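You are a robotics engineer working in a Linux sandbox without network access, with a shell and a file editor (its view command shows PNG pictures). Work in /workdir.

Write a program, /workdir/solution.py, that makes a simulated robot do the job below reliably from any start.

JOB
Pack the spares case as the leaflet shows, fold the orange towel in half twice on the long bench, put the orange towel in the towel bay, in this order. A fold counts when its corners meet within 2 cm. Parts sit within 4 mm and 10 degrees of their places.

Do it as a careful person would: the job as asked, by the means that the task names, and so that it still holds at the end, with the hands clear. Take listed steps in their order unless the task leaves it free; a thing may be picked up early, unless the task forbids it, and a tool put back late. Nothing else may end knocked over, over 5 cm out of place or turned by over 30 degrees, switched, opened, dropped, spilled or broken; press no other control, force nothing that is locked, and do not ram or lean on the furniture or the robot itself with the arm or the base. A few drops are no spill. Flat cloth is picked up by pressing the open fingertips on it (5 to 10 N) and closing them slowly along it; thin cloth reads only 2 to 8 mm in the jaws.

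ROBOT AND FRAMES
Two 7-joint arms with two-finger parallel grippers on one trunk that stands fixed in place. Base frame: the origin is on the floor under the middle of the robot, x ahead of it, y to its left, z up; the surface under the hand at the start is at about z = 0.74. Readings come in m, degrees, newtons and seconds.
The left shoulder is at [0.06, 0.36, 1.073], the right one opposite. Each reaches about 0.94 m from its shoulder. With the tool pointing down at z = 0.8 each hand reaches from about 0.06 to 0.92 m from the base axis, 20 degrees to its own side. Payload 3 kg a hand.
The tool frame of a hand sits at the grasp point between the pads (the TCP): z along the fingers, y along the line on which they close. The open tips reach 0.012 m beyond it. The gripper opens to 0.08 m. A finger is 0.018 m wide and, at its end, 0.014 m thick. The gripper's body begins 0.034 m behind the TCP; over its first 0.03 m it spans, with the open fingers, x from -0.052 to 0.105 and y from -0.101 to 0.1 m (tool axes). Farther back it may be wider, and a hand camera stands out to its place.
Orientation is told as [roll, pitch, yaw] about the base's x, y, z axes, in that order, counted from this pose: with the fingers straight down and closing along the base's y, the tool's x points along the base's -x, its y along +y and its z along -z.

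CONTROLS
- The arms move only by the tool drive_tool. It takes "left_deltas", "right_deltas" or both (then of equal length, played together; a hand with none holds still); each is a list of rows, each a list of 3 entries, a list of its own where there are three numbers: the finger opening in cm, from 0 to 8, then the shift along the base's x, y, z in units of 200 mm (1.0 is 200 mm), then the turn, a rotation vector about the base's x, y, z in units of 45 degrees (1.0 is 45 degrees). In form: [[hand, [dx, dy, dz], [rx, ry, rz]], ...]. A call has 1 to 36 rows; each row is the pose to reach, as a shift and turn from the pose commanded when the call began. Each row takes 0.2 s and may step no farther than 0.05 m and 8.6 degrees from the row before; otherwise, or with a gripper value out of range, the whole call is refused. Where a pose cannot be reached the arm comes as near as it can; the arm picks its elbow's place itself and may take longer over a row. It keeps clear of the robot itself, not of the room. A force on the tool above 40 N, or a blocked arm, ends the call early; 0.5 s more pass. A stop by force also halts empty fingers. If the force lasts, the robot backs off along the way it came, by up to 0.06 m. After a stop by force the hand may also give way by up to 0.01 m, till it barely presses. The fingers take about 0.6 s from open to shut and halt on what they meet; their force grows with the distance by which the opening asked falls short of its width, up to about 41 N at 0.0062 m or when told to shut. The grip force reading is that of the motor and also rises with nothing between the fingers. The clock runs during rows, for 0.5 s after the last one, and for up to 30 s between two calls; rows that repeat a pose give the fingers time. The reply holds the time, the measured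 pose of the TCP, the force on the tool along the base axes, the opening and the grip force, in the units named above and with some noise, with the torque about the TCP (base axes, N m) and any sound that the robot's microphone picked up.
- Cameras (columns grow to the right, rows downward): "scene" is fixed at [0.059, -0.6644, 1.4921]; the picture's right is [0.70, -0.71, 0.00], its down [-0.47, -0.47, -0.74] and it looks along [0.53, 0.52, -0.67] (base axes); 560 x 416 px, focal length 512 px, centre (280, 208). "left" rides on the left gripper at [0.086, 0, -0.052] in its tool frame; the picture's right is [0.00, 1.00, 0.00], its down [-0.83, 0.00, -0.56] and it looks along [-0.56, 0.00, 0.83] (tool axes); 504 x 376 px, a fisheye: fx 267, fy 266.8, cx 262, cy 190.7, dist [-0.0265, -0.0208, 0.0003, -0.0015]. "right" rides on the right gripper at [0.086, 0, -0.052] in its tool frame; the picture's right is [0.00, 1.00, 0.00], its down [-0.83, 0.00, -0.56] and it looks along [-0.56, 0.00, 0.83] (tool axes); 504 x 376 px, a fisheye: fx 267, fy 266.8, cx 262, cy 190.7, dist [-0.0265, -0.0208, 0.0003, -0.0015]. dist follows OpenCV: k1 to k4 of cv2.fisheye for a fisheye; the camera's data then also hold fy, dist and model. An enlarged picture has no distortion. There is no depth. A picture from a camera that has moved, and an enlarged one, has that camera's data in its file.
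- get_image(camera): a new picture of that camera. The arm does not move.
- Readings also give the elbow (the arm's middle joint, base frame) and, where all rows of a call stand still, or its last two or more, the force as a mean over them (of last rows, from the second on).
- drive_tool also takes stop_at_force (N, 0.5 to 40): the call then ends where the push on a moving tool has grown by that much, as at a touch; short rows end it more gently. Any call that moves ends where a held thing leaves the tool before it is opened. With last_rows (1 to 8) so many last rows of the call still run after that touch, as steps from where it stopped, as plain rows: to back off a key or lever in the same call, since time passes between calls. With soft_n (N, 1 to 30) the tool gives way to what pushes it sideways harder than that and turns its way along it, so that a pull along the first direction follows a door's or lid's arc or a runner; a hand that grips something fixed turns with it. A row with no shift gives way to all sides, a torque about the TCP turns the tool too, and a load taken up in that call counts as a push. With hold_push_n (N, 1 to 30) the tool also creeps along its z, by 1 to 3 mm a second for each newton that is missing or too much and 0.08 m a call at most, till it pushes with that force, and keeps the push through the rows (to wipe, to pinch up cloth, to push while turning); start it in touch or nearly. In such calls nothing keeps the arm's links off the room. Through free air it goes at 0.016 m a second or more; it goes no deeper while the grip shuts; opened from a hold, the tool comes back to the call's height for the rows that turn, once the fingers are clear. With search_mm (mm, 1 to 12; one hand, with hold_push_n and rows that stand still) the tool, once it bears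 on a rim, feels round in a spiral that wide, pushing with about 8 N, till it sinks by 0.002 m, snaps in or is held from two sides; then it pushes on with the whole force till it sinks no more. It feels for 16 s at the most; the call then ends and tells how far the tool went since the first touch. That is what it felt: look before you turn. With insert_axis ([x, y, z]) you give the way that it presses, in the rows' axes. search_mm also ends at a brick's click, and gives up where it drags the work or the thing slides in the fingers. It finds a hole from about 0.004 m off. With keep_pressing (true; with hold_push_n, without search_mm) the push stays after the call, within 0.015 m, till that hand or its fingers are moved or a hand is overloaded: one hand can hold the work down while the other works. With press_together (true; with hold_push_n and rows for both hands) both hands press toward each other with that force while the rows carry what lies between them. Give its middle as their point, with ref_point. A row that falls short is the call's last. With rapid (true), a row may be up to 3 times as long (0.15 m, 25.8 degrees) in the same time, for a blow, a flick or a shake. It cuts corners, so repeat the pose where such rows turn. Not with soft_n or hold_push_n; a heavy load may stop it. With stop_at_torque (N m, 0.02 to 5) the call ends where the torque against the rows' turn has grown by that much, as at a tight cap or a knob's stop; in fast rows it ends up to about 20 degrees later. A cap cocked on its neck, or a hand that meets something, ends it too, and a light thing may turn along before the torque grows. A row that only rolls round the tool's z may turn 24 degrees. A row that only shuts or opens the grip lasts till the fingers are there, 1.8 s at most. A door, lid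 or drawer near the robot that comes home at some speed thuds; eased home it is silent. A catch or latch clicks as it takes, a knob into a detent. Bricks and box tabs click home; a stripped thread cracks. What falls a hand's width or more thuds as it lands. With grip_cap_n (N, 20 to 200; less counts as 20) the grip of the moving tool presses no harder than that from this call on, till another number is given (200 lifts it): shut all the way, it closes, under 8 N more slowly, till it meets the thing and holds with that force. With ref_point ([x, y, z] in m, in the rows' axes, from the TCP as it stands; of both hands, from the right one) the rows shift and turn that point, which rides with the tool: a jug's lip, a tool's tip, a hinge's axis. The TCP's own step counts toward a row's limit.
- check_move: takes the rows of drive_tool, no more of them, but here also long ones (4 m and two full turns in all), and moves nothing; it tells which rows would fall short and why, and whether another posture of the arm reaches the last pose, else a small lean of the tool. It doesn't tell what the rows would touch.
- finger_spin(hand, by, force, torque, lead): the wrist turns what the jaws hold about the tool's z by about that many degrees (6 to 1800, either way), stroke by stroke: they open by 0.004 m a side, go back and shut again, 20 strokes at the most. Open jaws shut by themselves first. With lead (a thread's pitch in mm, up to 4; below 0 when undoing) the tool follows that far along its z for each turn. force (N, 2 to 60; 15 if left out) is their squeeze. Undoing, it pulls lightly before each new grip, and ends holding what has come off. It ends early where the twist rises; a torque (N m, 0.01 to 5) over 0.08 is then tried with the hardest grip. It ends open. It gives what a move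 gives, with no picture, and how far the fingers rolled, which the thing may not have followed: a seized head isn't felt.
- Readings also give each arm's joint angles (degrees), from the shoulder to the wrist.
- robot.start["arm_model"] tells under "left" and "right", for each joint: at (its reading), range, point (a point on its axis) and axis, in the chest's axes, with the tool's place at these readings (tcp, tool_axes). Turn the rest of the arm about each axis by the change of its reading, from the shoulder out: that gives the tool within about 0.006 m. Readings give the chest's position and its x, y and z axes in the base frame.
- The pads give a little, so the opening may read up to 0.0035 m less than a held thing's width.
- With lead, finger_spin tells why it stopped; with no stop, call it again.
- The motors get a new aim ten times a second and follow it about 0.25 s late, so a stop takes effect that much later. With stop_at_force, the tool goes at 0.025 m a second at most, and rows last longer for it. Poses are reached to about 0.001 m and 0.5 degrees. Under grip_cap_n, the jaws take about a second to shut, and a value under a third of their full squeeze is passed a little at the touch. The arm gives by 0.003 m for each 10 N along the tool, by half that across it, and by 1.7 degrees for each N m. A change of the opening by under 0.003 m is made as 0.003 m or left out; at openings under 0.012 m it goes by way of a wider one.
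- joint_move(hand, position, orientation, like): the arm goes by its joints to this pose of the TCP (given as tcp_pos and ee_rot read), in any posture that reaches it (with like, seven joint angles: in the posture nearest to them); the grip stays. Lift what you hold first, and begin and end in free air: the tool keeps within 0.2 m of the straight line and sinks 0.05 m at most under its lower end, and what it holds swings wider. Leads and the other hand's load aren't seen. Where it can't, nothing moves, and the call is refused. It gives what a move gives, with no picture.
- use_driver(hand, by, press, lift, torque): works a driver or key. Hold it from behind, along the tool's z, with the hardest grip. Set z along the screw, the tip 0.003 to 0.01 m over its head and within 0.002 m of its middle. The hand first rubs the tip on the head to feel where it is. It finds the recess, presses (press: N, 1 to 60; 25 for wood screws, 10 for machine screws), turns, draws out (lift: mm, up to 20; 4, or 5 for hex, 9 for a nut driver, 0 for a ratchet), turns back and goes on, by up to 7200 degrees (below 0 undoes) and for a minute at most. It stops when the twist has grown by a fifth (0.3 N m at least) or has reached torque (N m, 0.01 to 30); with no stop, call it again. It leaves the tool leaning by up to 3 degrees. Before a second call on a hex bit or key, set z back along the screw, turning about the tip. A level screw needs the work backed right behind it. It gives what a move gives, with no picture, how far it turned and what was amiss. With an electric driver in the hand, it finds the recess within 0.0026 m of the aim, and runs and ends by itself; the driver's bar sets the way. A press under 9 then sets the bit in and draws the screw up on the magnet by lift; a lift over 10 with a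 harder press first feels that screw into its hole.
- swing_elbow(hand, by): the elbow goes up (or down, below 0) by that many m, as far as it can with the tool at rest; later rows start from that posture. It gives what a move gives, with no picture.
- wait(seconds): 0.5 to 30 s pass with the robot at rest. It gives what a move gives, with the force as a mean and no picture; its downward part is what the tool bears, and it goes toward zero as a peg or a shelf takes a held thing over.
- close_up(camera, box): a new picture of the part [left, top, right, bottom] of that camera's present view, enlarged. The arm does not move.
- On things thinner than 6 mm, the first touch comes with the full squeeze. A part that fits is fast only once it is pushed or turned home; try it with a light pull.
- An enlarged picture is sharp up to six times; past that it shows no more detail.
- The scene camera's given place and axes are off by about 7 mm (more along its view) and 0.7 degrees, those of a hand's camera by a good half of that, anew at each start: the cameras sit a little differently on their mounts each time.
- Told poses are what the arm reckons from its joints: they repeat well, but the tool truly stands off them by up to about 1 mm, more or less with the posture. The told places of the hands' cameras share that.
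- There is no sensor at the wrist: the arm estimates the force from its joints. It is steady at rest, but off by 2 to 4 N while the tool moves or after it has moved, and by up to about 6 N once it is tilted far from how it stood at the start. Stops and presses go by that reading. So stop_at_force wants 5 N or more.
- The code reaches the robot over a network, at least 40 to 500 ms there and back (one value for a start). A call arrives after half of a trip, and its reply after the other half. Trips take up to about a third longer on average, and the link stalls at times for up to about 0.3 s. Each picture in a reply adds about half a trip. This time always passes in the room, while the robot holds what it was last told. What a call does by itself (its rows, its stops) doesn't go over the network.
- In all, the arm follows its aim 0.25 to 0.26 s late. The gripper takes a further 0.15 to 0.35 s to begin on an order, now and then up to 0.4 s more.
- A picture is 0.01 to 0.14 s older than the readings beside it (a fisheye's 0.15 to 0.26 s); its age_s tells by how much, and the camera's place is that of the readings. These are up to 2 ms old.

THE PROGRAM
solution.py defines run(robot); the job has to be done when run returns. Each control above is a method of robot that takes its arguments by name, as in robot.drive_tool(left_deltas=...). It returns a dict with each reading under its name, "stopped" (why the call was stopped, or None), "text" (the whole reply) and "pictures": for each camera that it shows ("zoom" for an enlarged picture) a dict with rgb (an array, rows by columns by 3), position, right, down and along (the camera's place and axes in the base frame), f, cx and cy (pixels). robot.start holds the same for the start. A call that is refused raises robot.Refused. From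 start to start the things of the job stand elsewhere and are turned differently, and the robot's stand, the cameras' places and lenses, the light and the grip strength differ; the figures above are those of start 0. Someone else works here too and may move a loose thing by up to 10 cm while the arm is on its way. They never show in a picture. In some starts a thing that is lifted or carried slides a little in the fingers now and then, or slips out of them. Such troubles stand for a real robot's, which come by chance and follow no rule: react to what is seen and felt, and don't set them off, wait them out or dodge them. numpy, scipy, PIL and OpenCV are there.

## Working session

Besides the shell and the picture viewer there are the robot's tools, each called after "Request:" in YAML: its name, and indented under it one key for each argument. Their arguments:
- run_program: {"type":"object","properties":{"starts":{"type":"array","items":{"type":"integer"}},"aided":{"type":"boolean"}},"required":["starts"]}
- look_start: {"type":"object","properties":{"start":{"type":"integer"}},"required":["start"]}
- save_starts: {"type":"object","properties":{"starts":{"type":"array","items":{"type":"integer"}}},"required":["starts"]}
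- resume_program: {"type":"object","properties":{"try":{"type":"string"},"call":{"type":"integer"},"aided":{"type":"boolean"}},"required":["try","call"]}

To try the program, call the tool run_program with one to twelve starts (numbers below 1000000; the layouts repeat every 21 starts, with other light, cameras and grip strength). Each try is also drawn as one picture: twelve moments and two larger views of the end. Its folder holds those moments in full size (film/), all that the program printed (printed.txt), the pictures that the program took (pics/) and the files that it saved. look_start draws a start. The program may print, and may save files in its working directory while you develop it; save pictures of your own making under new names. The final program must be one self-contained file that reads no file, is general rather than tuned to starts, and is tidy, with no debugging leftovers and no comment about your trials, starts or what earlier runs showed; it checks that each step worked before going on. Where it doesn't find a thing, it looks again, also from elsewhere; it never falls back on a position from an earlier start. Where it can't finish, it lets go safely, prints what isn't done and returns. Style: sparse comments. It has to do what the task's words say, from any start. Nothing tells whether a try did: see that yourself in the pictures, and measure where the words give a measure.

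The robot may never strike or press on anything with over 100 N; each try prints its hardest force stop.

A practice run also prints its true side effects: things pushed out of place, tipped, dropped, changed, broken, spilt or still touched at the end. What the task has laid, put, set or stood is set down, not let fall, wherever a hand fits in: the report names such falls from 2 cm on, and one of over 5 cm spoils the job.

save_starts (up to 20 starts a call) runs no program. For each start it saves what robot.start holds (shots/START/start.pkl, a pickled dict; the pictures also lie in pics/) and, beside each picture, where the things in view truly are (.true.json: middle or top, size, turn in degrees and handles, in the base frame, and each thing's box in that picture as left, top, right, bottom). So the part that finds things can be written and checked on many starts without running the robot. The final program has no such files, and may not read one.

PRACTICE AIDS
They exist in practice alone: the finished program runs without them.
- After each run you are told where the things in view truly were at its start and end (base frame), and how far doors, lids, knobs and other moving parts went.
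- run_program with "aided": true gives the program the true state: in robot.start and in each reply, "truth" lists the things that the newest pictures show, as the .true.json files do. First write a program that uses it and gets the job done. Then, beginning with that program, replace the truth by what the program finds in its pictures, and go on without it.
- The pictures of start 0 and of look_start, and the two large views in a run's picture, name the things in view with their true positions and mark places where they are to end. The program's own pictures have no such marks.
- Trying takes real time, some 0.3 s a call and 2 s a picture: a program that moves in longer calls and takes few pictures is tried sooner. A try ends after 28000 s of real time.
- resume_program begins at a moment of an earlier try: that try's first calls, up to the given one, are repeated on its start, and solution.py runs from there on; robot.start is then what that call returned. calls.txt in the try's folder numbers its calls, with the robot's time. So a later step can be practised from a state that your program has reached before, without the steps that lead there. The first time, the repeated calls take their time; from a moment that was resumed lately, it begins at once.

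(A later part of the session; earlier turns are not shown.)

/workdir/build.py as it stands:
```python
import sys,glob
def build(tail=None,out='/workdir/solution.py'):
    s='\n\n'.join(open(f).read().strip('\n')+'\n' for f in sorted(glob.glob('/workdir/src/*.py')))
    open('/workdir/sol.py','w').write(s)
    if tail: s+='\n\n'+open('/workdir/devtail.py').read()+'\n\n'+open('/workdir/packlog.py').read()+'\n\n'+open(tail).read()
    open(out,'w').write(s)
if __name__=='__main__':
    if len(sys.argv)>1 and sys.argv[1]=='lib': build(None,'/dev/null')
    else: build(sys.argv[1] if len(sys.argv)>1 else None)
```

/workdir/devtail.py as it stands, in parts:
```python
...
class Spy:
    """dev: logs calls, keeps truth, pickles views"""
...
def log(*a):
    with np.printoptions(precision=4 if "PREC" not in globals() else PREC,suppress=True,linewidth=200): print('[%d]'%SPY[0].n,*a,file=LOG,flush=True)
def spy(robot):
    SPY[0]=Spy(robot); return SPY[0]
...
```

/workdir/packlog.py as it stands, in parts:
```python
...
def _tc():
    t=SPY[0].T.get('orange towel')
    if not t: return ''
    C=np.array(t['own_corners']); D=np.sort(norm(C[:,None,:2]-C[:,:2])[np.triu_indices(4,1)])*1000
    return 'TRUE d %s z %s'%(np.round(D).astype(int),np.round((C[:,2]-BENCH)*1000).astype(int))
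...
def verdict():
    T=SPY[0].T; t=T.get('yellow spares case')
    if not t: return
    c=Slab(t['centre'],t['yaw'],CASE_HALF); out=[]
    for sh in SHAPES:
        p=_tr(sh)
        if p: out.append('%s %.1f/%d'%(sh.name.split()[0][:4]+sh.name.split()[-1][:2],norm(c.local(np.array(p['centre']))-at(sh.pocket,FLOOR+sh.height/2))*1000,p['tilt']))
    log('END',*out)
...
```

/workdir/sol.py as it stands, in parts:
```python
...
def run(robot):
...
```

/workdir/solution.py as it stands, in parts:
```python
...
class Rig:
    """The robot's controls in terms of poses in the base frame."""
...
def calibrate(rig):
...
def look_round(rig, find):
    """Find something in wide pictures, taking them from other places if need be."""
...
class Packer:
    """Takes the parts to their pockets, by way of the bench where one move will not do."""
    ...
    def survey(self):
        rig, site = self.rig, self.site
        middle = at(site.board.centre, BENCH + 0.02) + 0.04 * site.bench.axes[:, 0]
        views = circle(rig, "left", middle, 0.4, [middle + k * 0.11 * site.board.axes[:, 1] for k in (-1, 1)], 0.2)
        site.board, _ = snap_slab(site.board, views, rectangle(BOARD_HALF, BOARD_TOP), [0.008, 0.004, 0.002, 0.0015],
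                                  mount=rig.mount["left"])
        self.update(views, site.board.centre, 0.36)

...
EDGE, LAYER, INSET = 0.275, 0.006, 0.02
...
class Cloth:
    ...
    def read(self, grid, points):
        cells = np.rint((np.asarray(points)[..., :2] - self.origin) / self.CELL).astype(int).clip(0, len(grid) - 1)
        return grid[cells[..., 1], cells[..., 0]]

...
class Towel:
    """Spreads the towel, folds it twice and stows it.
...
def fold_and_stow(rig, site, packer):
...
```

```bash
cd /workdir; for d in runs/108_*; do echo $d $(ls -l --time-style=+%T $d/pics | sed -n '2p;$p' | awk '{print $6,$7}') $(stat -c %y $d/film.png | cut -c12-19) $(ls $d/pics | wc -l); done; for d in runs/107_start73 runs/107_start62; do tail -1 $d/log.txt; done; grep -h 'END' runs/10[0-6]_*/log.txt | sed 's/.* t / t /' | head -60 | tr '\n' ';' | cut -c1-2500; ls -d runs/10[0-6]_* | cut -d_ -f1 | uniq -c
```

```text
runs/108_start105 00:00:00 000_left.json 00:00:00 824_zoom.png 00:00:00 384
runs/108_start109 00:00:00 000_left.json 00:00:00 972_zoom.png 00:00:00 448
runs/108_start110 00:00:00 000_left.json 00:00:00 780_zoom.png 00:00:00 374
runs/108_start115 00:00:00 000_left.json 00:00:00 962_zoom.png 00:00:00 426
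runs/108_start117 00:00:00 000_left.json 00:00:00 996_zoom.png 00:00:00 470
runs/108_start120 00:00:00 000_left.json 00:00:00 732_zoom.png 00:00:00 338
[235] END towel TRUE d [268 269 270 274 381 383] z [3 7 3 3] t 641.5 real 1228.885481595993
[256] END towel TRUE d [ 5  6  9 10 11 11] z [18 13  8 25] t 641.4 real 1291.6699962615967
 t 415.1 real 744.8697805404663; t 431.6 real 270.7566430568695 rss 276444;[229] END linesp 0.8/0 sealpo 1.1/0 greapo 1.0/0 moutmo 0.5/0 markbe 2.6/0 defobo 1.9/0 valvin 2.9/0 valvst 0.6/0 inflni 2.2/0 torcba 2.1/0;[480] END linesp 0.8/0 sealpo 1.1/0 greapo 1.0/0 moutmo 0.5/0 markbe 2.6/0 defobo 1.9/0 valvin 2.9/0 valvst 0.6/0 inflni 2.2/0 torcba 2.1/0; t 1103.1 real 1372.5396575927734 rss 320512 started 03:43;[300] END linesp 2.0/0 sealpo 1.4/0 greapo 1.0/0 moutmo 2.1/0 markbe 1.0/0 defobo 2.9/0 valvin 2.2/0 valvst 280.8/76 inflni 2.3/0 torcba 2.2/0;[307] END linesp 2.0/0 sealpo 1.4/0 greapo 1.0/0 moutmo 2.1/0 markbe 1.0/0 defobo 2.9/0 valvin 2.2/0 valvst 280.8/76 inflni 2.3/0 torcba 2.2/0;[440] END linesp 2.0/0 sealpo 1.4/0 greapo 1.0/0 moutmo 2.1/0 markbe 1.0/0 defobo 2.9/0 valvin 2.2/0 valvst 280.8/76 inflni 2.3/0 torcba 2.2/0; t 1101.1 real 1270.0433382987976 rss 320716 started 03:43;[319] END linesp 1.2/0 sealpo 1.6/0 greapo 0.9/0 moutmo 1.9/0 markbe 2.7/0 defobo 1.5/0 valvin 1.0/0 valvst 2.8/0 inflni 1.5/0 torcba 0.9/0;[480] END linesp 1.2/0 sealpo 1.6/0 greapo 0.9/0 moutmo 1.9/0 markbe 2.7/0 defobo 1.5/0 valvin 1.0/0 valvst 2.8/0 inflni 1.5/0 torcba 0.9/0; t 1101.0 real 1250.0244569778442 rss 310028 started 03:44;[195] END linesp 1.7/0 sealpo 0.3/0 greapo 0.9/0 moutmo 1.9/0 markbe 0.5/0 defobo 2.8/0 valvin 2.8/0 valvst 2.3/0 inflni 1.0/0 torcba 2.9/0;[463] END linesp 1.7/0 sealpo 0.3/0 greapo 0.9/0 moutmo 1.9/0 markbe 0.5/0 defobo 2.0/0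 valvin 2.8/0 valvst 2.3/0 inflni 1.0/0 torcba 2.9/0; t 1106.7 real 1363.1314222812653 rss 319712 started 03:43;[254] END linesp 0.6/0 sealpo 2.1/0 greapo 2.1/0 moutmo 2.3/0 markbe 1.8/0 defobo 1.7/0 valvin 2.1/0 valvst 0.7/0 inflni 2.4/0 torcba 1.7/0;[450] END linesp 0.6/0 sealpo 2.1/0 greapo 2.1/0 moutmo 2.3/0 markbe 1.8/0 defobo 1.7/0 valvin 2.1/0 valvst 0.7/0 inflni 2.4/0 torcba 1.7/0; t 1100.3 real 1284.632886171341 rss 320852 started 03:44;[204] END linesp 2.4/0 sealpo 1.3/0 greapo 1.1/0 moutmo 0.9/0 markbe 3.0/0 defobo 2.0/0 valvin 2.3/0 valvst 2.2/0 inflni 2.1/0 torcba 2.5/0;[473] END linesp 2.4/0 sealpo 1.3/0 greapo 1.1/0 moutmo 0.9/0 markbe 3.0/0 defobo 2.0/0 valvin 2.3/0 valvst 2.2/0 inflni 2.1/0 torcba 2.5/0; t 1102.3 real 1434.3424756526947 rss 320844 started 03:43;[202] END linesp 0.9/0 sealpo 2.3/0 greapo 2.4/0 moutmo 2.4/0 markbe 1.3/0 defobo 1.2/0 valvin 2.0/0 valvst 2.1/0 inflni 1.5/0 torcba 1.1/0;[465] END linesp 0.9/0 sealpo 2.3/0 greapo 2.4/0 moutmo 2.4/0 markbe 1.3/0 defobo 1.2/0 valvin 2.0/0 va
      1 runs/100
      1 runs/101
      1 runs/102
      8 runs/103
      1 runs/104
     10 runs/105
     12 runs/106
```

```bash
cd /workdir; ls runs/108_start120/pics | sed -n '400,440p' | tr '\n' ' '; cat tmp/seq.py; cat src/60_cloth.py
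```

```text
import sys,re; sys.path.insert(0,'/workdir')
from dv import *
def seq(run,lo=0,hi=9999,size=230,half=.22):
    V=[v for v in views(run) if v.by=='look']; L=open(folder(run)+'/log.txt').read().split('\n'); out=[]
    idx=[i for i,l in enumerate(L) if ' LOOK ' in l]
    for i,j in zip(idx,idx[1:]+[len(L)]):
        n=int(L[i][1:L[i].index(']')])
        if not lo<=n<=hi: continue
        v=[v for v in V if v.n<=n][-1]; c=np.array(re.search(r't=\d+ \[(.*?)\]',L[i]).group(1).split(),float); P=np.r_[c,.74]
        im=topview(v,P,half,size); px=lambda q: (int((P[1]+half-q[1])/2/half*size),int((P[0]+half-q[0])/2/half*size)); lab=str(n)
        for l in L[i:j]:
            if 'lift ' in l and 'ph ' not in l:
                for h,q,g in eval(l[l.index('[(') :]): cv2.drawMarker(im,px(q),(255,255,255) if 'True' in l else (0,0,0),cv2.MARKER_TILTED_CROSS,9,2); lab+=' %s%.0f'%(h,g*1000)
            if 'lay to' in l: lab+=' s'+l.split('sense ')[1].replace(' span ','/')
            if 'SHORT' in l: lab+='!'
            if 'ARC' in l: lab+=' F'
        out.append((im,lab))
    return out
if __name__=='__main__':
    O=[]
    for a in sys.argv[1:]:
        r,*x=a.split(':'); O+=seq(r,*map(int,x))
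    mont([o[0] for o in O],'/workdir/tmp/o.png',6,1,[o[1] for o in O])
# ---------------------------------------------------------------- seeing the towel

EDGE, LAYER, INSET = 0.275, 0.006, 0.02


def sides(corners):
    return norm(corners - np.roll(corners, 1, axis=0))


def onto(outline, point, way):
    """A point moved along a way onto an outline."""
    return point + (outline[norm(outline - point).argmin()] - point) @ way * way


class Corner:
    """A tip of the towel's outline: the directions and lengths of its two edges, and how like a real corner it is."""

    def __init__(self, point, ways, lengths=(0, 0), score=1):
        self.point, self.lengths, self.score = at(point, BENCH), lengths, score
        self.ways = ways if np.cross(*ways)[2] > 0 else ways[::-1]

    def hold(self, k, depth):
        """A spot to pinch, and the way of the edge along which the ridge is to run; it won't rise across the weave."""
        return self.point + INSET * self.ways[k] + depth * self.ways[1 - k], self.ways[k]


class Cloth:
    """The towel from above: its outline, and its height over the bench from the parallax of its weave."""
    CELL, HALF, PITCH = 0.00125, 0.27, 0.002

    def __init__(self, views, middle, level):
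        self.views = views
        steps = np.arange(-self.HALF, self.HALF, self.CELL)
        self.origin = middle[:2] - self.HALF
        self.xy = np.dstack(np.meshgrid(middle[0] + steps, middle[1] + steps))
        woods, weaves = [], []
        for view in views:
            pixels = view.project(self.plane(level))
            self.cast = wood_tone(view.sample(view.tone(), pixels)[view.sees(pixels)])
            wood = norm((view.tone() - self.cast)[..., :2]) < 0.1
            plain = ndimage.binary_erosion(self.orange(view), iterations=3) | ndimage.binary_erosion(wood, iterations=5)
            grey = np.log(np.float32(view.rgb).mean(-1) + 5)
            weaves.append(np.tanh((blur(grey, 0.7) - blur(grey, 2.2)) / 0.015) * (plain & ~view.hidden))
            woods.append(wood)
        self.align([weave * self.orange(view) for weave, view in zip(weaves, views)], level)
        self.mask, self.outline = self.silhouette(views, level)
        seen = self.seen(views, level)
        self.whole = not (ndimage.binary_dilation(self.mask, iterations=3) & ~ndimage.binary_erosion(seen.any(0))).any()
        self.centre = at(self.xy[self.mask].mean(0), BENCH)
        bench = (seen & (self.laid(views, woods, level) > 0.5)).all(0)
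        self.height = self.relief(weaves, ndimage.binary_erosion(bench, iterations=16))
        self.corners = self.find_corners()

    def orange(self, view):
        if "orange" not in view.maps:
            tone = view.tone() - self.cast
            view.maps["orange"] = (tone[..., 0] > 0.15) & (tone[..., 1] < 0.05) & (tone[..., 1] > -0.75)
        return view.maps["orange"]

    def plane(self, height):
        return np.dstack([self.xy, np.full(self.xy.shape[:2], BENCH + height)])

    def laid(self, views, images, level):
        """An image for each view, laid on a plane."""
        plane = self.plane(level)
        return np.array([view.sample(np.float32(image), view.project(plane)) for view, image in zip(views, images)])

    def seen(self, views, level):
        return np.array([view.sees(view.project(self.plane(level))) for view in views])

    def silhouette(self, views, level):
        """The towel's mask and outline, if its edge lies at this level."""
        seen = self.seen(views, level)
        mask = np.uint8((seen * self.laid(views, map(self.orange, views), level)).sum(0) > 0.6 * seen.sum(0))
        mask = cv2.morphologyEx(mask, cv2.MORPH_OPEN, np.ones((3, 3)))
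        contour = max(cv2.findContours(mask, cv2.RETR_EXTERNAL, cv2.CHAIN_APPROX_NONE)[0], key=cv2.contourArea, default=None)
        if contour is None or cv2.contourArea(contour) * self.CELL ** 2 < 0.002:
            raise Trouble("the towel is not in sight")
        return cv2.drawContours(0 * mask, [contour], 0, 1, -1) > 0, self.trace(self.origin + contour[:, 0] * self.CELL)

    def align(self, weaves, level):
        """Shift the cameras a little, so that the weave moves only along the lines between them."""
        views, layers = self.views, self.laid(self.views, weaves, level)
        rows, errors = np.zeros((3, 3, 3)), []
        for row, (i, j) in zip(rows, itertools.combinations(range(3), 2)):
            match = cv2.matchTemplate(layers[i], layers[j][16:-16, 16:-16], cv2.TM_CCORR)
            match = cv2.resize(match, None, fx=5, fy=5, interpolation=cv2.INTER_CUBIC)
            shift = at((np.array(cv2.minMaxLoc(match)[3]) - 82) / 5 * self.CELL, 0)
            row[j] = unit(np.cross(UP, views[j].eye - views[i].eye))
            row[i] = -row[j]
            errors.append(shift @ row[j])
        if np.abs(errors).max() < 0.007:
            for view, shift in zip(views, np.linalg.lstsq(rows.reshape(3, 9), errors)[0].reshape(3, 3)):
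                view.eye = view.eye + shift

    def trace(self, points):
        """Evenly spaced points, anticlockwise."""
        if cv2.contourArea(np.float32(points), True) < 0:
            points = points[::-1]
        points = ndimage.gaussian_filter1d(points, 1.2, axis=0, mode="wrap")
        run = np.r_[0, np.cumsum(norm(np.diff(points, axis=0)))]
        even = np.arange(0, run[-1], self.PITCH)
        return np.c_[np.interp(even, run, points[:, 0]), np.interp(even, run, points[:, 1]), np.full(len(even), BENCH)]

    def relief(self, weaves, wood):
        levels = np.arange(-0.008, 0.052, 0.0015)
        match = []
        for level in levels:
            layers = self.laid(self.views, weaves, level)
            power = sum(layer ** 2 for layer in layers)
            agreement = blur(sum(layers) ** 2 - power, 3.2) / (blur(power, 3.2) + 0.05)
            match.append(agreement + 0.7 * blur(agreement, 8))
        match = np.array(match)
        fine = np.arange(levels[0], 0.008, 0.0002)
        on_wood = ndimage.map_coordinates(match[:, wood].sum(1), [(fine - levels[0]) / 0.0015])
        return ndimage.median_filter(levels[match.argmax(0)], 5) - fine[on_wood.argmax()]

    def read(self, grid, points):
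        cells = np.rint((np.asarray(points)[..., :2] - self.origin) / self.CELL).astype(int).clip(0, len(grid) - 1)
        return grid[cells[..., 1], cells[..., 0]]

    def find_corners(self):
        line = self.outline
        ahead, behind = (unit(np.roll(line, -k, axis=0) - line) for k in (11, -11))
        tip = np.where(np.cross(ahead, behind)[:, 2] > 0, angle(ahead, behind), 180)
        corners = []
        for i in np.nonzero((tip < 128) & (tip == ndimage.minimum_filter1d(tip, 17, mode="wrap")))[0]:
            edges = [line[(i + sign * np.arange(140)) % len(line)] for sign in (1, -1)]
            ways = [unit(side[13:20].mean(0) - side[3:8].mean(0)) for side in edges]
            point = line[i] - 0.001 * unit(ways[0] + ways[1])
            lengths, rough = [], 0
            for side, way in zip(edges, ways):
                along = unit(side[8:] - side[:-8])
                bent = angle(along[2:], unit(side[10:] - point)) > 28
                lengths.append(norm(side[(bent.argmax() if bent.any() else 130) + 6] - point))
                rough += np.abs((side[2:20] - point) @ np.cross(UP, way)).mean()
            patch = [point + a * ways[0] + b * ways[1] for a in (0.01, 0.02, 0.03) for b in (0.01, 0.02, 0.03)]
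            thick = max(np.median(self.read(self.height, patch)) - 0.007, 0)
            score = np.exp(-((angle(*ways) - 90) / 20) ** 2 - (rough / 0.006) ** 2) / (1 + (thick / 0.005) ** 2)
            corners.append(Corner(point, ways, lengths, score))
        return corners

    def quad(self):
        """Corners of the four straight sides that fit the outline, and how far the outline strays from them."""
        line = self.outline[:, :2]
        box = cv2.boxPoints(cv2.minAreaRect(np.float32(line))).astype(float)
        lines = []
        for a, b in zip(box, np.roll(box, -1, axis=0)):
            along = unit(b - a)
            run, off = (line - a) @ along / norm(b - a), np.abs((line - a) @ [-along[1], along[0]])
            near = line[(run > 0.1) & (run < 0.9) & (off < 0.03)]
            if len(near) < 10:
                return np.c_[box, np.full(4, BENCH)], 1.0
            vx, vy, x, y = cv2.fitLine(np.float32(near), cv2.DIST_L1, 0, 1e-4, 1e-3).ravel()
            lines.append([-vy, vx, vx * y - vy * x])
        lines = np.array(lines, float)
        corners = np.array([np.linalg.lstsq(lines[[i - 1, i], :2], lines[[i - 1, i], 2])[0] for i in range(4)])
        stray = max(norm(line - corners[:, None]).min(1).max(), np.abs(line @ lines[:, :2].T - lines[:, 2]).min(1).max())
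        return np.c_[corners, np.full(4, BENCH)], stray

    def oblong(self, short, long):
        """Whether the outline is a fair rectangle of about this size."""
        size = np.sort(cv2.minAreaRect(np.float32(self.outline[:, :2]))[1])
        return np.abs(size - [short, long]).max() < 0.032 and self.mask.sum() * self.CELL ** 2 > 0.78 * size.prod()

    def square(self):
        """The four tips of the towel if it lies flat, else None."""
        corners, stray = self.quad()
        if stray < 0.014 and len(self.corners) > 3:
            tips = np.array([corner.point for corner in self.corners])
            tips = tips[norm(tips - corners[:, None]).argmin(1)]
            if norm(tips - corners).max() < 0.018 and sides(tips).min() > 0.925 * EDGE:
                return tips
        return None

    def tips(self, above, ways, level, expected):
        """The tips at the corner that two ways point to, reckoned along them, from the lowest to the topmost.

        There is a view from straight above, and the top layer should lie at a level. Tips that stick out are measured;
        the others are taken to be where they are expected, which may depend on the top one.
        """
        rim = self.silhouette([above], level)[1] @ ways.T
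        near = norm(rim - rim[rim.sum(1).argmax()])
        bulge = sum(unit(rim - np.roll(rim, k, axis=0)) for k in (3, -3)).sum(1)
        shown = rim[(bulge > 0.9) & (bulge == ndimage.maximum_filter1d(bulge, 5, mode="wrap")) & (near < 0.04)] + 0.001
        rim = np.r_[rim[near < 0.032] - 0.001, shown]
        top, outer = self.top_tip(above, ways, level, rim), rim.max(0)
        own = norm(shown - top) < 0.0055
        if own.any():
            top = shown[norm(shown - top).argmin()]
        lower = np.minimum(expected(top), outer)
        for i, k in zip(*linear_sum_assignment(norm(lower[:, None] - shown[~own]) ** 2)):
            lower[i] = shown[~own][k]
        for k in np.nonzero(outer > np.maximum(top + 0.004, lower.max(0) + 0.002))[0]:
            lower[lower[:, k].argmax(), k] = outer[k]
        return np.r_[lower, [top]]

    def top_tip(self, above, ways, level, rim):
        patch, height = np.array(list(itertools.product((0.006, 0.011, 0.016), repeat=2))), level
        for _ in range(2):
            top = rim.max(0)
            for k in (0, 1, 0):
                top[k] = rim[:, k].max()
                top[k] -= self.top_edge(above, at(top @ ways, BENCH + height), -ways[k], -ways[1 - k]) + 0.001
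            height = np.median(self.read(self.height, (top - patch) @ ways)) - LAYER / 2
            height = np.clip(height, level - LAYER, level + 0.025)
        # Where too few layers lie, the top one ends farther in.
        return top - 0.04 * (np.median(self.read(self.height, (top - patch - 0.01) @ ways)) < 0.85 * level)

    def top_edge(self, above, origin, inward, along):
        """How far inward from a point the edge of the top layer lies: the first sharp line met on the way out."""
        depths, slants = np.arange(0.052, -0.016, -0.0005), np.linspace(-0.35, 0.35, 15)
        run = np.linspace(0.006, 0.034, 40)
        points = origin + (depths[:, None] + slants[:, None, None] * run)[..., None] * inward + run[:, None] * along
        power = 0
        for view in (*self.views, above):
            tone = view.sample(view.tone(), view.project(points)).mean(2)
            fine, broad = (ndimage.gaussian_filter1d(tone, width, axis=1, order=1) for width in (1.2, 3))
            power += ndimage.maximum_filter1d(((fine - broad) ** 2).sum(-1), 3, axis=1)
        strength = np.sqrt(power.max(0))
        peaks = (strength == ndimage.maximum_filter1d(strength, 11)) & (strength > 4 * np.percentile(strength, 35))
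        return max(depths[peaks & (depths < 0.043) & (depths > -0.005)], default=-0.001)
```

```bash
cd /workdir; cat > tmp/sheet.py <<'E'
import sys,glob,json,cv2,numpy as np
def sheet(run,lo):
    T={int(l.split()[0]):float(l.split()[1]) for l in open(f'runs/{run}/calls.txt') if l[0].isdigit()}
    out=[]
    for f in sorted(glob.glob(f'runs/{run}/pics/*_zoom.json'),key=lambda f:int(f.split('/')[-1].split('_')[0])):
        n=int(f.split('/')[-1].split('_')[0]); d=json.load(open(f))
        if n<lo: continue
        p,a=np.array(d['position']),np.array(d['along'])
        if a[2]>-.985 or p[2]<1.02: continue
        im=cv2.imread(f[:-4]+'png'); c=p+a*(.745-p[2])/a[2]; h=.22; S=150
        u=np.linspace(h,-h,S); P=np.stack([c[0]+u[:,None]+0*u,c[1]+u+0*u[:,None],np.full((S,S),.745)],-1)-p
        z=P@a; x=d['cx']+d['f']*(P@np.array(d['right']))/z; y=d['cy']+d['f']*(P@np.array(d['down']))/z
        t=cv2.remap(cv2.GaussianBlur(im,(0,0),1),np.float32(x),np.float32(y),cv2.INTER_LINEAR)
        cv2.putText(t,'%s %d'%(run[-3:],n),(2,11),0,.4,(255,255,255),1); out.append(t)
    return out
O=[]
for a in sys.argv[1:]:
    r,lo=a.split(':'); o=sheet('108_start'+r,int(lo)); O+=o+[0*o[0]]*(-len(o)%10)
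cv2.imwrite('tmp/o.png',np.vstack([np.hstack(O[i:i+10]) for i in range(0,len(O),10)]))
E
python3 tmp/sheet.py 120:250 117:300 115:280
```

```text
(no output)
```

View /workdir/tmp/o.png

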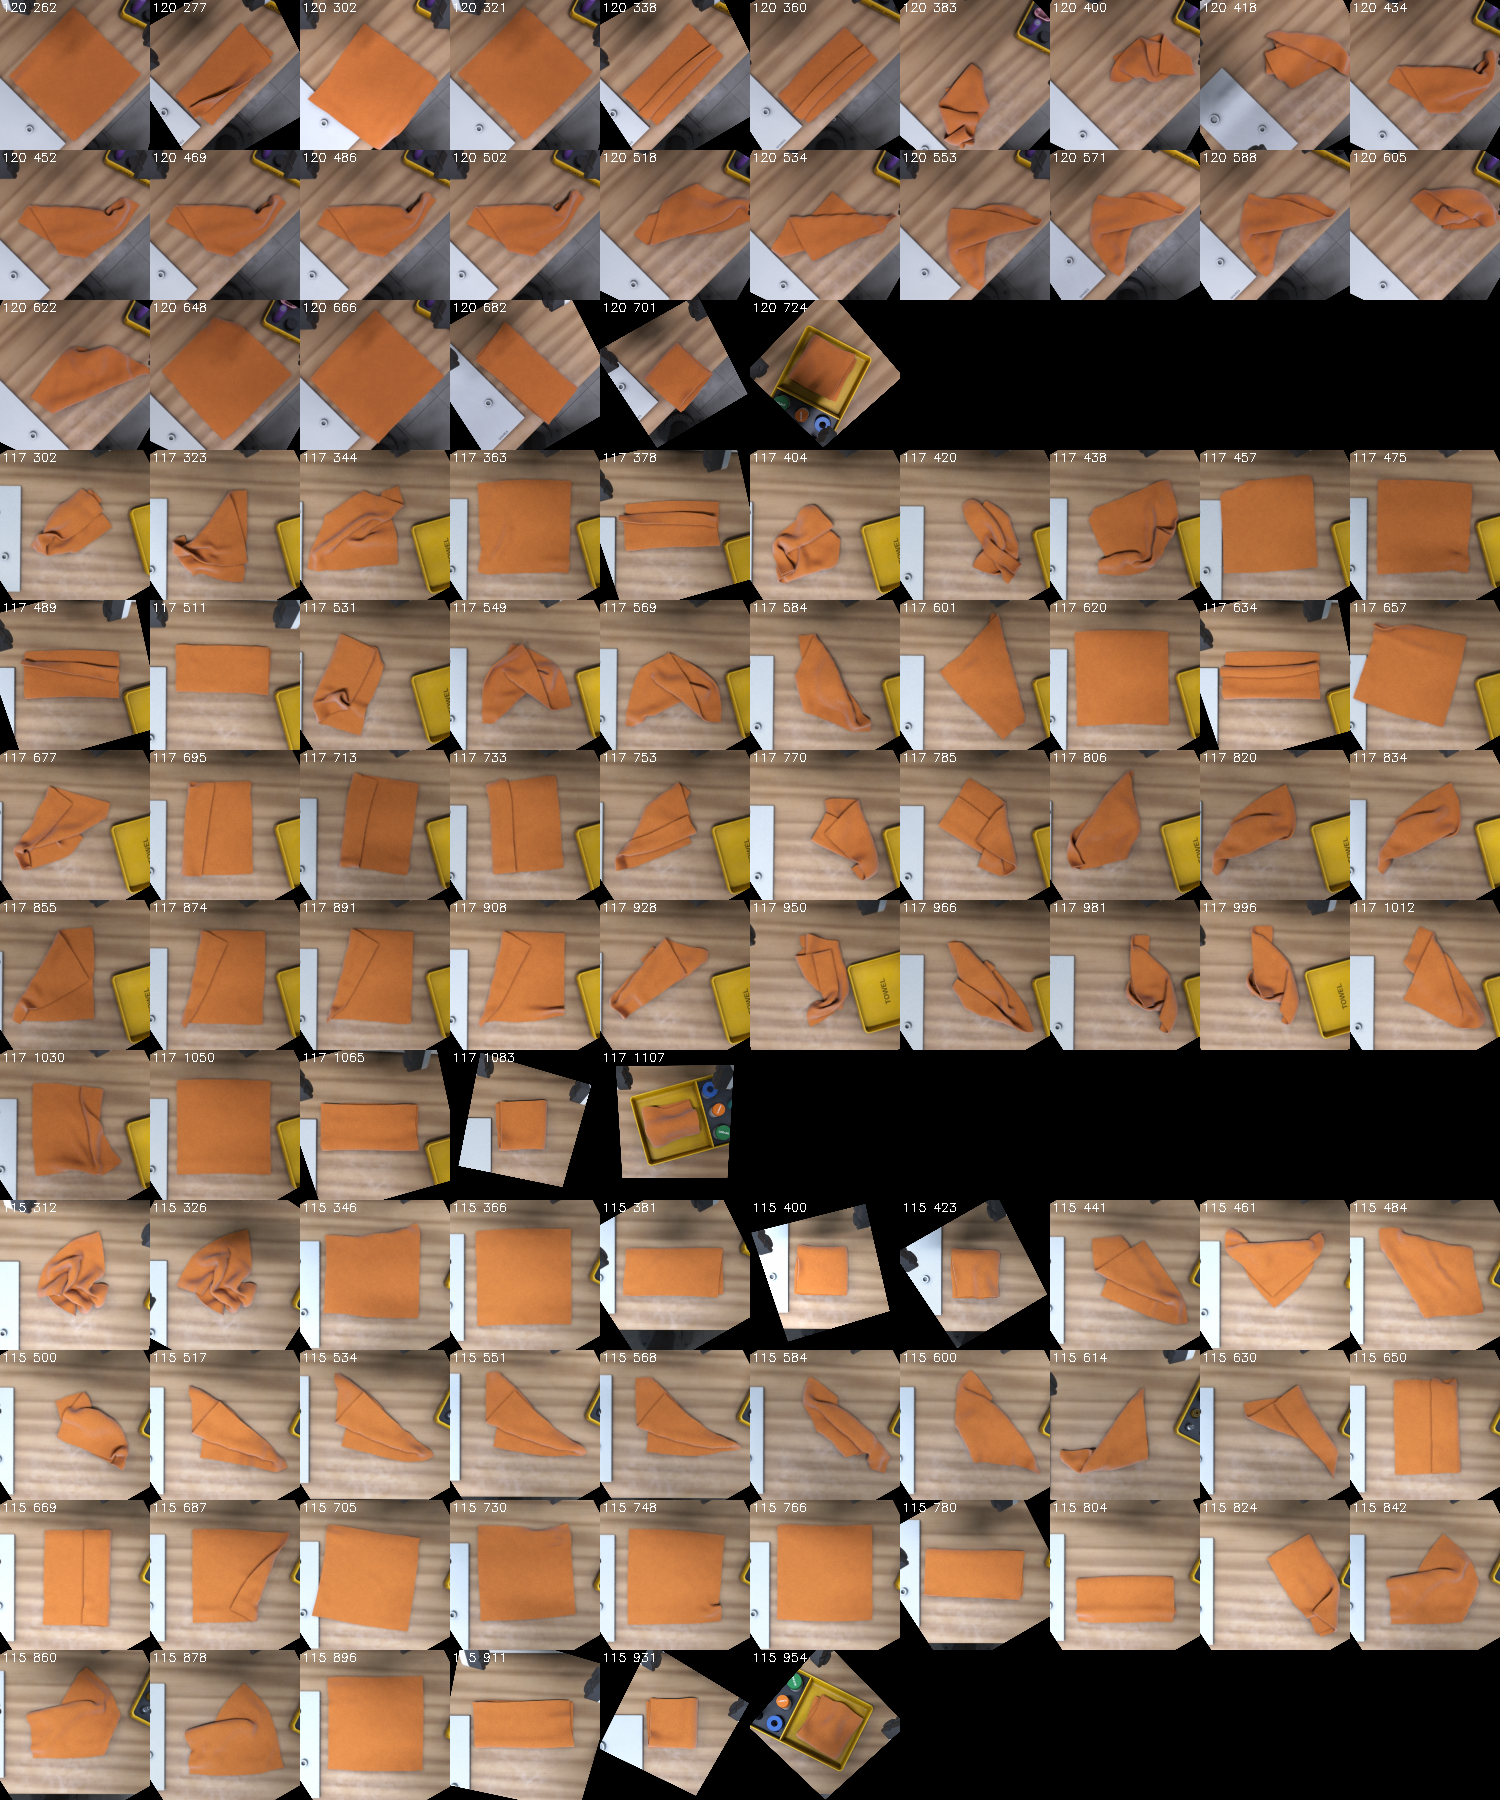

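```bash
cd /workdir; python3 - <<'E'
import cv2,numpy as np,glob
L=[('120',262),('120',277),('120',321),('120',338),('117',363),('117',378),('117',475),('117',489),('117',620),('117',634),('117',1050),('117',1065)]
O=[]
for r,n in L:
    fs=sorted(glob.glob(f'runs/108_start{r}/pics/*_zoom.png'),key=lambda f:int(f.split('/')[-1].split('_')[0])); i=[int(f.split('/')[-1].split('_')[0]) for f in fs].index(n)
    im=cv2.imread(fs[i-1]); im=cv2.resize(im,(400,int(400*im.shape[0]/im.shape[1]))); im=cv2.resize(im,(400,380)); cv2.putText(im,f'{r} {n}',(3,15),0,.5,(255,255,255),1); O.append(im)
cv2.imwrite('tmp/o.png',np.vstack([np.hstack(O[i:i+4]) for i in range(0,12,4)]))
E
cat tmp/f1.py | head -40; python3 tmp/f1.py 107 | cut -c1-200; cat exp_full.py
```

```text
import re,glob,sys
for d in sorted(sum([glob.glob('/workdir/runs/%s_*'%r) for r in sys.argv[1:]],[])):
    L=open(d+'/log.txt').read().split('\n')
    for i,l in enumerate(L):
        if "ARC ['l', 'r']" in l:
            pc=[x for x in L[:i] if 'plan cost' in x][-1]
            lay=[x for x in L[:i] if 'lay to' in x][-1:]
            lk=[x for x in L[:i] if 'LOOK 1' in x][-1]
            lift=[x for x in L[i:] if ' lift ' in x and '[(' in x][:1]
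            st=[x for x in L[i:i+8] if 'STRIP' in x][:1]
            lk2=[x for x in L[i:i+8] if 'LOOK 2' in x][:1]
            if not st: continue
            g=eval(lift[0][lift[0].index('[('):])
            print(d[-11:],re.search(r'cost (.*?) end',pc).group(1),'sense',re.search(r'sense (-?1)',lay[0]).group(1) if lay else '-',l[l.index('pitch'):],'x %.2f'%g[0][1][0],'g','/'.join('%.1f'%(x[2]*1000) for x in g),'z0',re.search(r'z (\[.*\])',lk).group(1),'gap',re.search(r'gap ([\d.]+)',st[0]).group(1),re.search(r'TRUE (\[\[.*?\]\])',st[0]).group(1),re.search(r' z (\[.*\])',lk2[0]).group(1))
107_start61 1.04 way 2 sense -1 pitch 0 roll 33 x 0.43 g 4.4/4.4 z0 [ 5 15  3  7] gap 16.8 [[-2, 4], [9, 6]] [14  8  3  7]
107_start62 1.01 way 3 sense -1 pitch -22 roll 33 x 0.42 g 4.7/5.0 z0 [3 7 6 6] gap 13.9 [[0, -2], [13, 6]] [15 10  5  5]
107_start65 0.88 way -169 sense 1 pitch 0 roll 33 x 0.66 g 4.8/5.5 z0 [3 6 5 6] gap 16.9 [[-3, 15], [9, 4]] [ 3  3 13  4]
107_start67 1.08 way -10 sense -1 pitch -11 roll 25 x 0.52 g 4.4/4.4 z0 [3 8 3 5] gap 19.8 [[18, -4], [19, 20]] [12  8  3 10]
107_start67 1.08 way -10 sense -1 pitch -11 roll 25 x 0.52 g 4.4/7.3 z0 [5 3 3 5] gap 16.4 [[4, -4], [11, 7]] [ 4 17  8  3]
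107_start71 1.04 way -169 sense 1 pitch 0 roll 33 x 0.67 g 4.7/7.1 z0 [3 3 3 7] gap 11.1 [[6, 1], [14, 1]] [ 3  3 19 10]
107_start71 0.83 way -170 sense -1 pitch 0 roll 33 x 0.65 g 4.7/4.7 z0 [4 3 3 3] gap 14.5 [[7, -4], [10, 0]] [ 5  3 12 11]
_run=run
LIMIT=1700
_get=Spy.__getattr__
def _limited(s,name):
    if s.__dict__.get('time',0)>LIMIT: raise SystemExit('dev limit')
    return _get(s,name)
Spy.__getattr__=_limited
def run(robot):
    robot=spy(robot)
    try: _run(robot)
    finally: verdict(); log('END towel',_tc(),'t',robot.time,'real',time.time()-T0)
```

View /workdir/tmp/o.png

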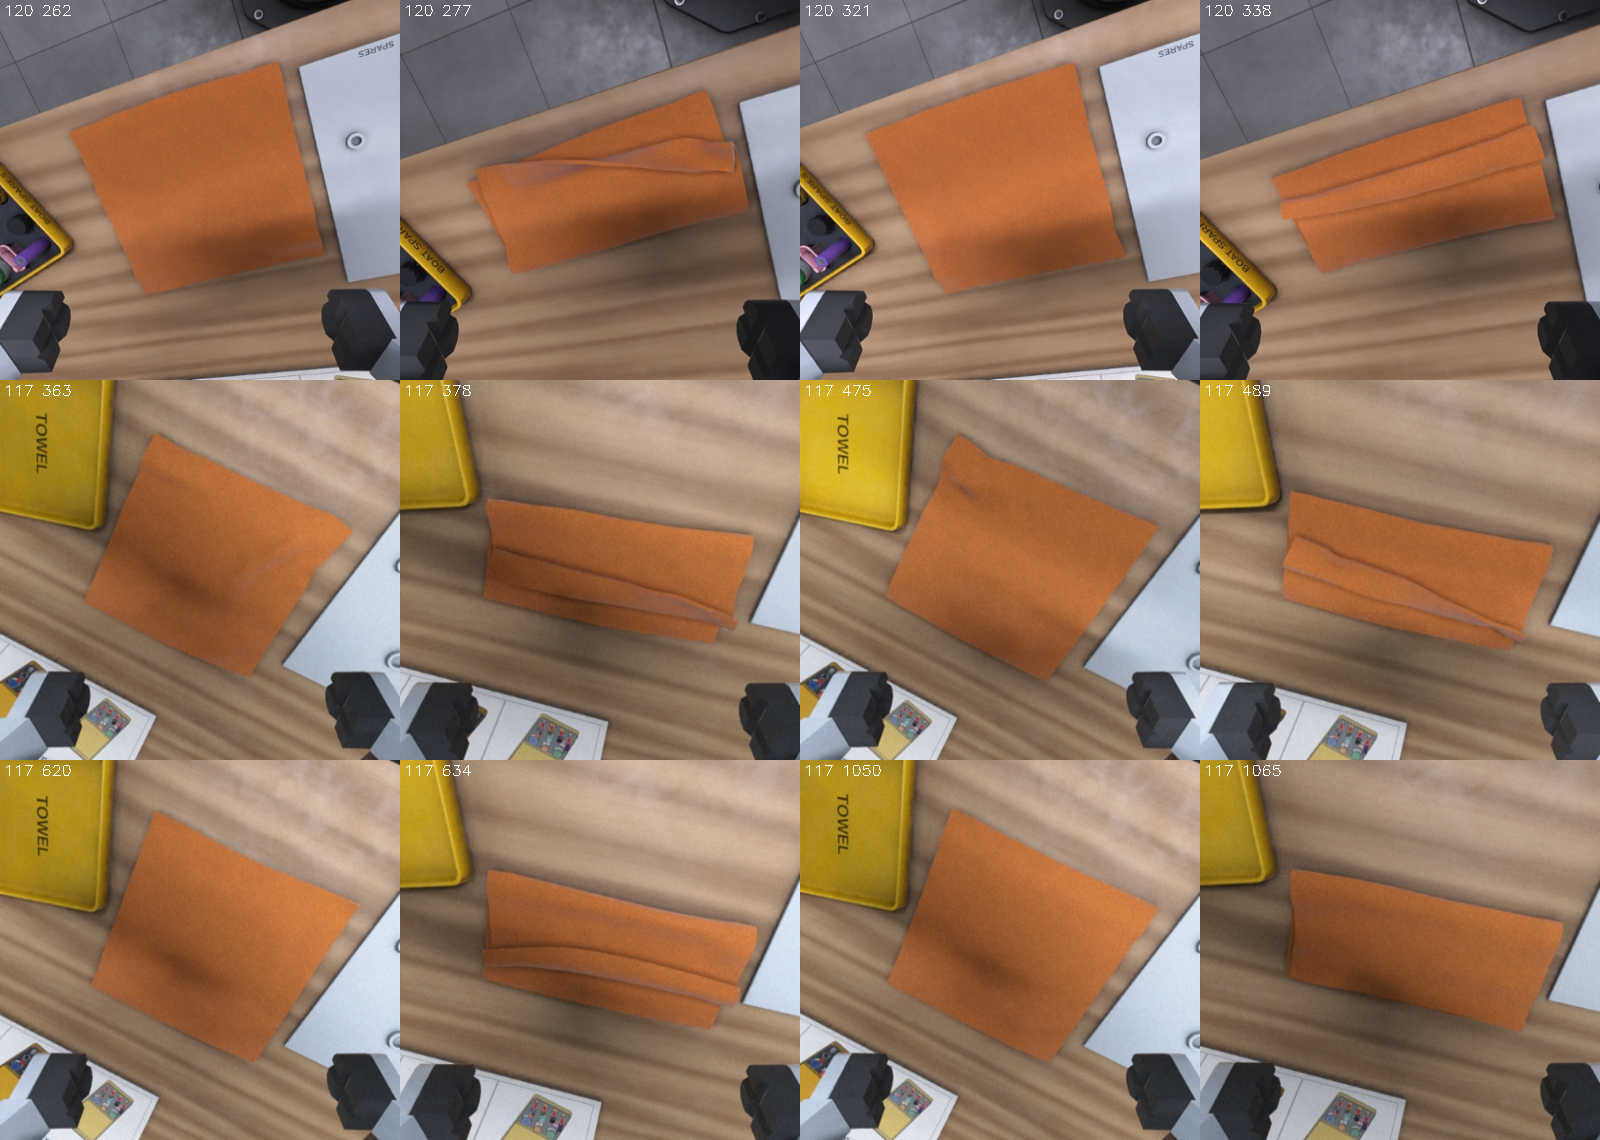

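```bash
cd /workdir; ls -d runs/10[89]* runs/11* 2>/dev/null; cmp solution.py solution_108.py; diff solution_108.py solution.py | head -60
```

```text
runs/108_start105
runs/108_start109
runs/108_start110
runs/108_start115
runs/108_start117
runs/108_start120
solution.py solution_108.py differ: byte 104548, line 2072
2072c2072
<         self.centre = at(self.xy[self.mask].mean(0), BENCH)
---
>         self.centre, self.area = at(self.xy[self.mask].mean(0), BENCH), self.mask.sum() * self.CELL ** 2
2187c2187,2190
<         return np.abs(size - [short, long]).max() < 0.032 and self.mask.sum() * self.CELL ** 2 > 0.78 * size.prod()
---
>         return np.abs(size - [short, long]).max() < 0.032 and self.area > 0.78 * size.prod()
> 
>     def lies_like(self, other):
>         return norm(self.outline[::5, None] - other.outline).min(1).mean() < 0.009
2304a2308,2309
>         # Spots that it was last lifted by, and spots by which lifting left it as it was.
>         self.held, self.futile = [], []
2396c2401
<             self.missed = []
---
>             self.missed, self.held = [], [p for p, _ in poses.values()]
2539c2544
<         return (sum(norm((spot - other)[:2]) < reach for other in self.missed)
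---
>         return (sum(norm((spot - other)[:2]) < reach for other in self.missed + 2 * self.futile)
2590c2595
<         limit = 1.12
---
>         limit, cloth = 1.12, None
2592c2597,2599
<             cloth = self.look()
---
>             before, cloth = cloth, self.look()
>             stuck = before and cloth.area < 0.92 * EDGE ** 2 and cloth.lies_like(before)
>             self.held, self.futile = [], self.futile + self.held if stuck else []
2750c2757
<             if not cloth.oblong(EDGE / 2, EDGE) or self.gap(aims) > tolerance + 0.0015 or cost > 1.15 or misses > 2:
---
>             if not cloth.oblong(EDGE / 2, EDGE) or self.gap(aims) > tolerance + 0.0025 or cost > 1.15 or misses > 2:
2825c2832
< PATIENCE = 4500
---
> PATIENCE = 10000
2842c2849
<         tolerance = np.interp(rig.now["time_s"], [begun, begun + PATIENCE], [0.017, 0.0205])
---
>         tolerance = np.interp(rig.now["time_s"], [begun, begun + PATIENCE], [0.016, 0.0205])
```

```bash
cd /workdir; cat > exp_mix.py <<'E'
import os
LIMIT=640
_get=Spy.__getattr__
def _limited(s,name):
    if s.__dict__.get('time',0)>LIMIT: raise SystemExit('dev limit')
    return _get(s,name)
Spy.__getattr__=_limited
_do=Towel.draw_out
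def _do2(s,cloth,corners=None):
    log('FUTILE',len(s.futile),'area %.2f'%(cloth.area/EDGE**2)); return _do(s,cloth,corners)
Towel.draw_out=_do2
_run=run
def run(robot):
    robot=spy(robot); log(os.getcwd())
    try:
        if int(os.getcwd().split('start')[-1])<200: _run(robot)
        else:
            rig=Rig(robot); calibrate(rig); site=look_round(rig,find_site); packer=Packer(rig,site); packer.survey()
            log('stowed',fold_and_stow(rig,site,packer))
    finally: verdict(); log('END towel',_tc(),'t',robot.time,'real',time.time()-T0)
E
python3 build.py exp_mix.py && python3 -c "import ast;ast.parse(open('solution.py').read())"
```

```text
(no output)
```

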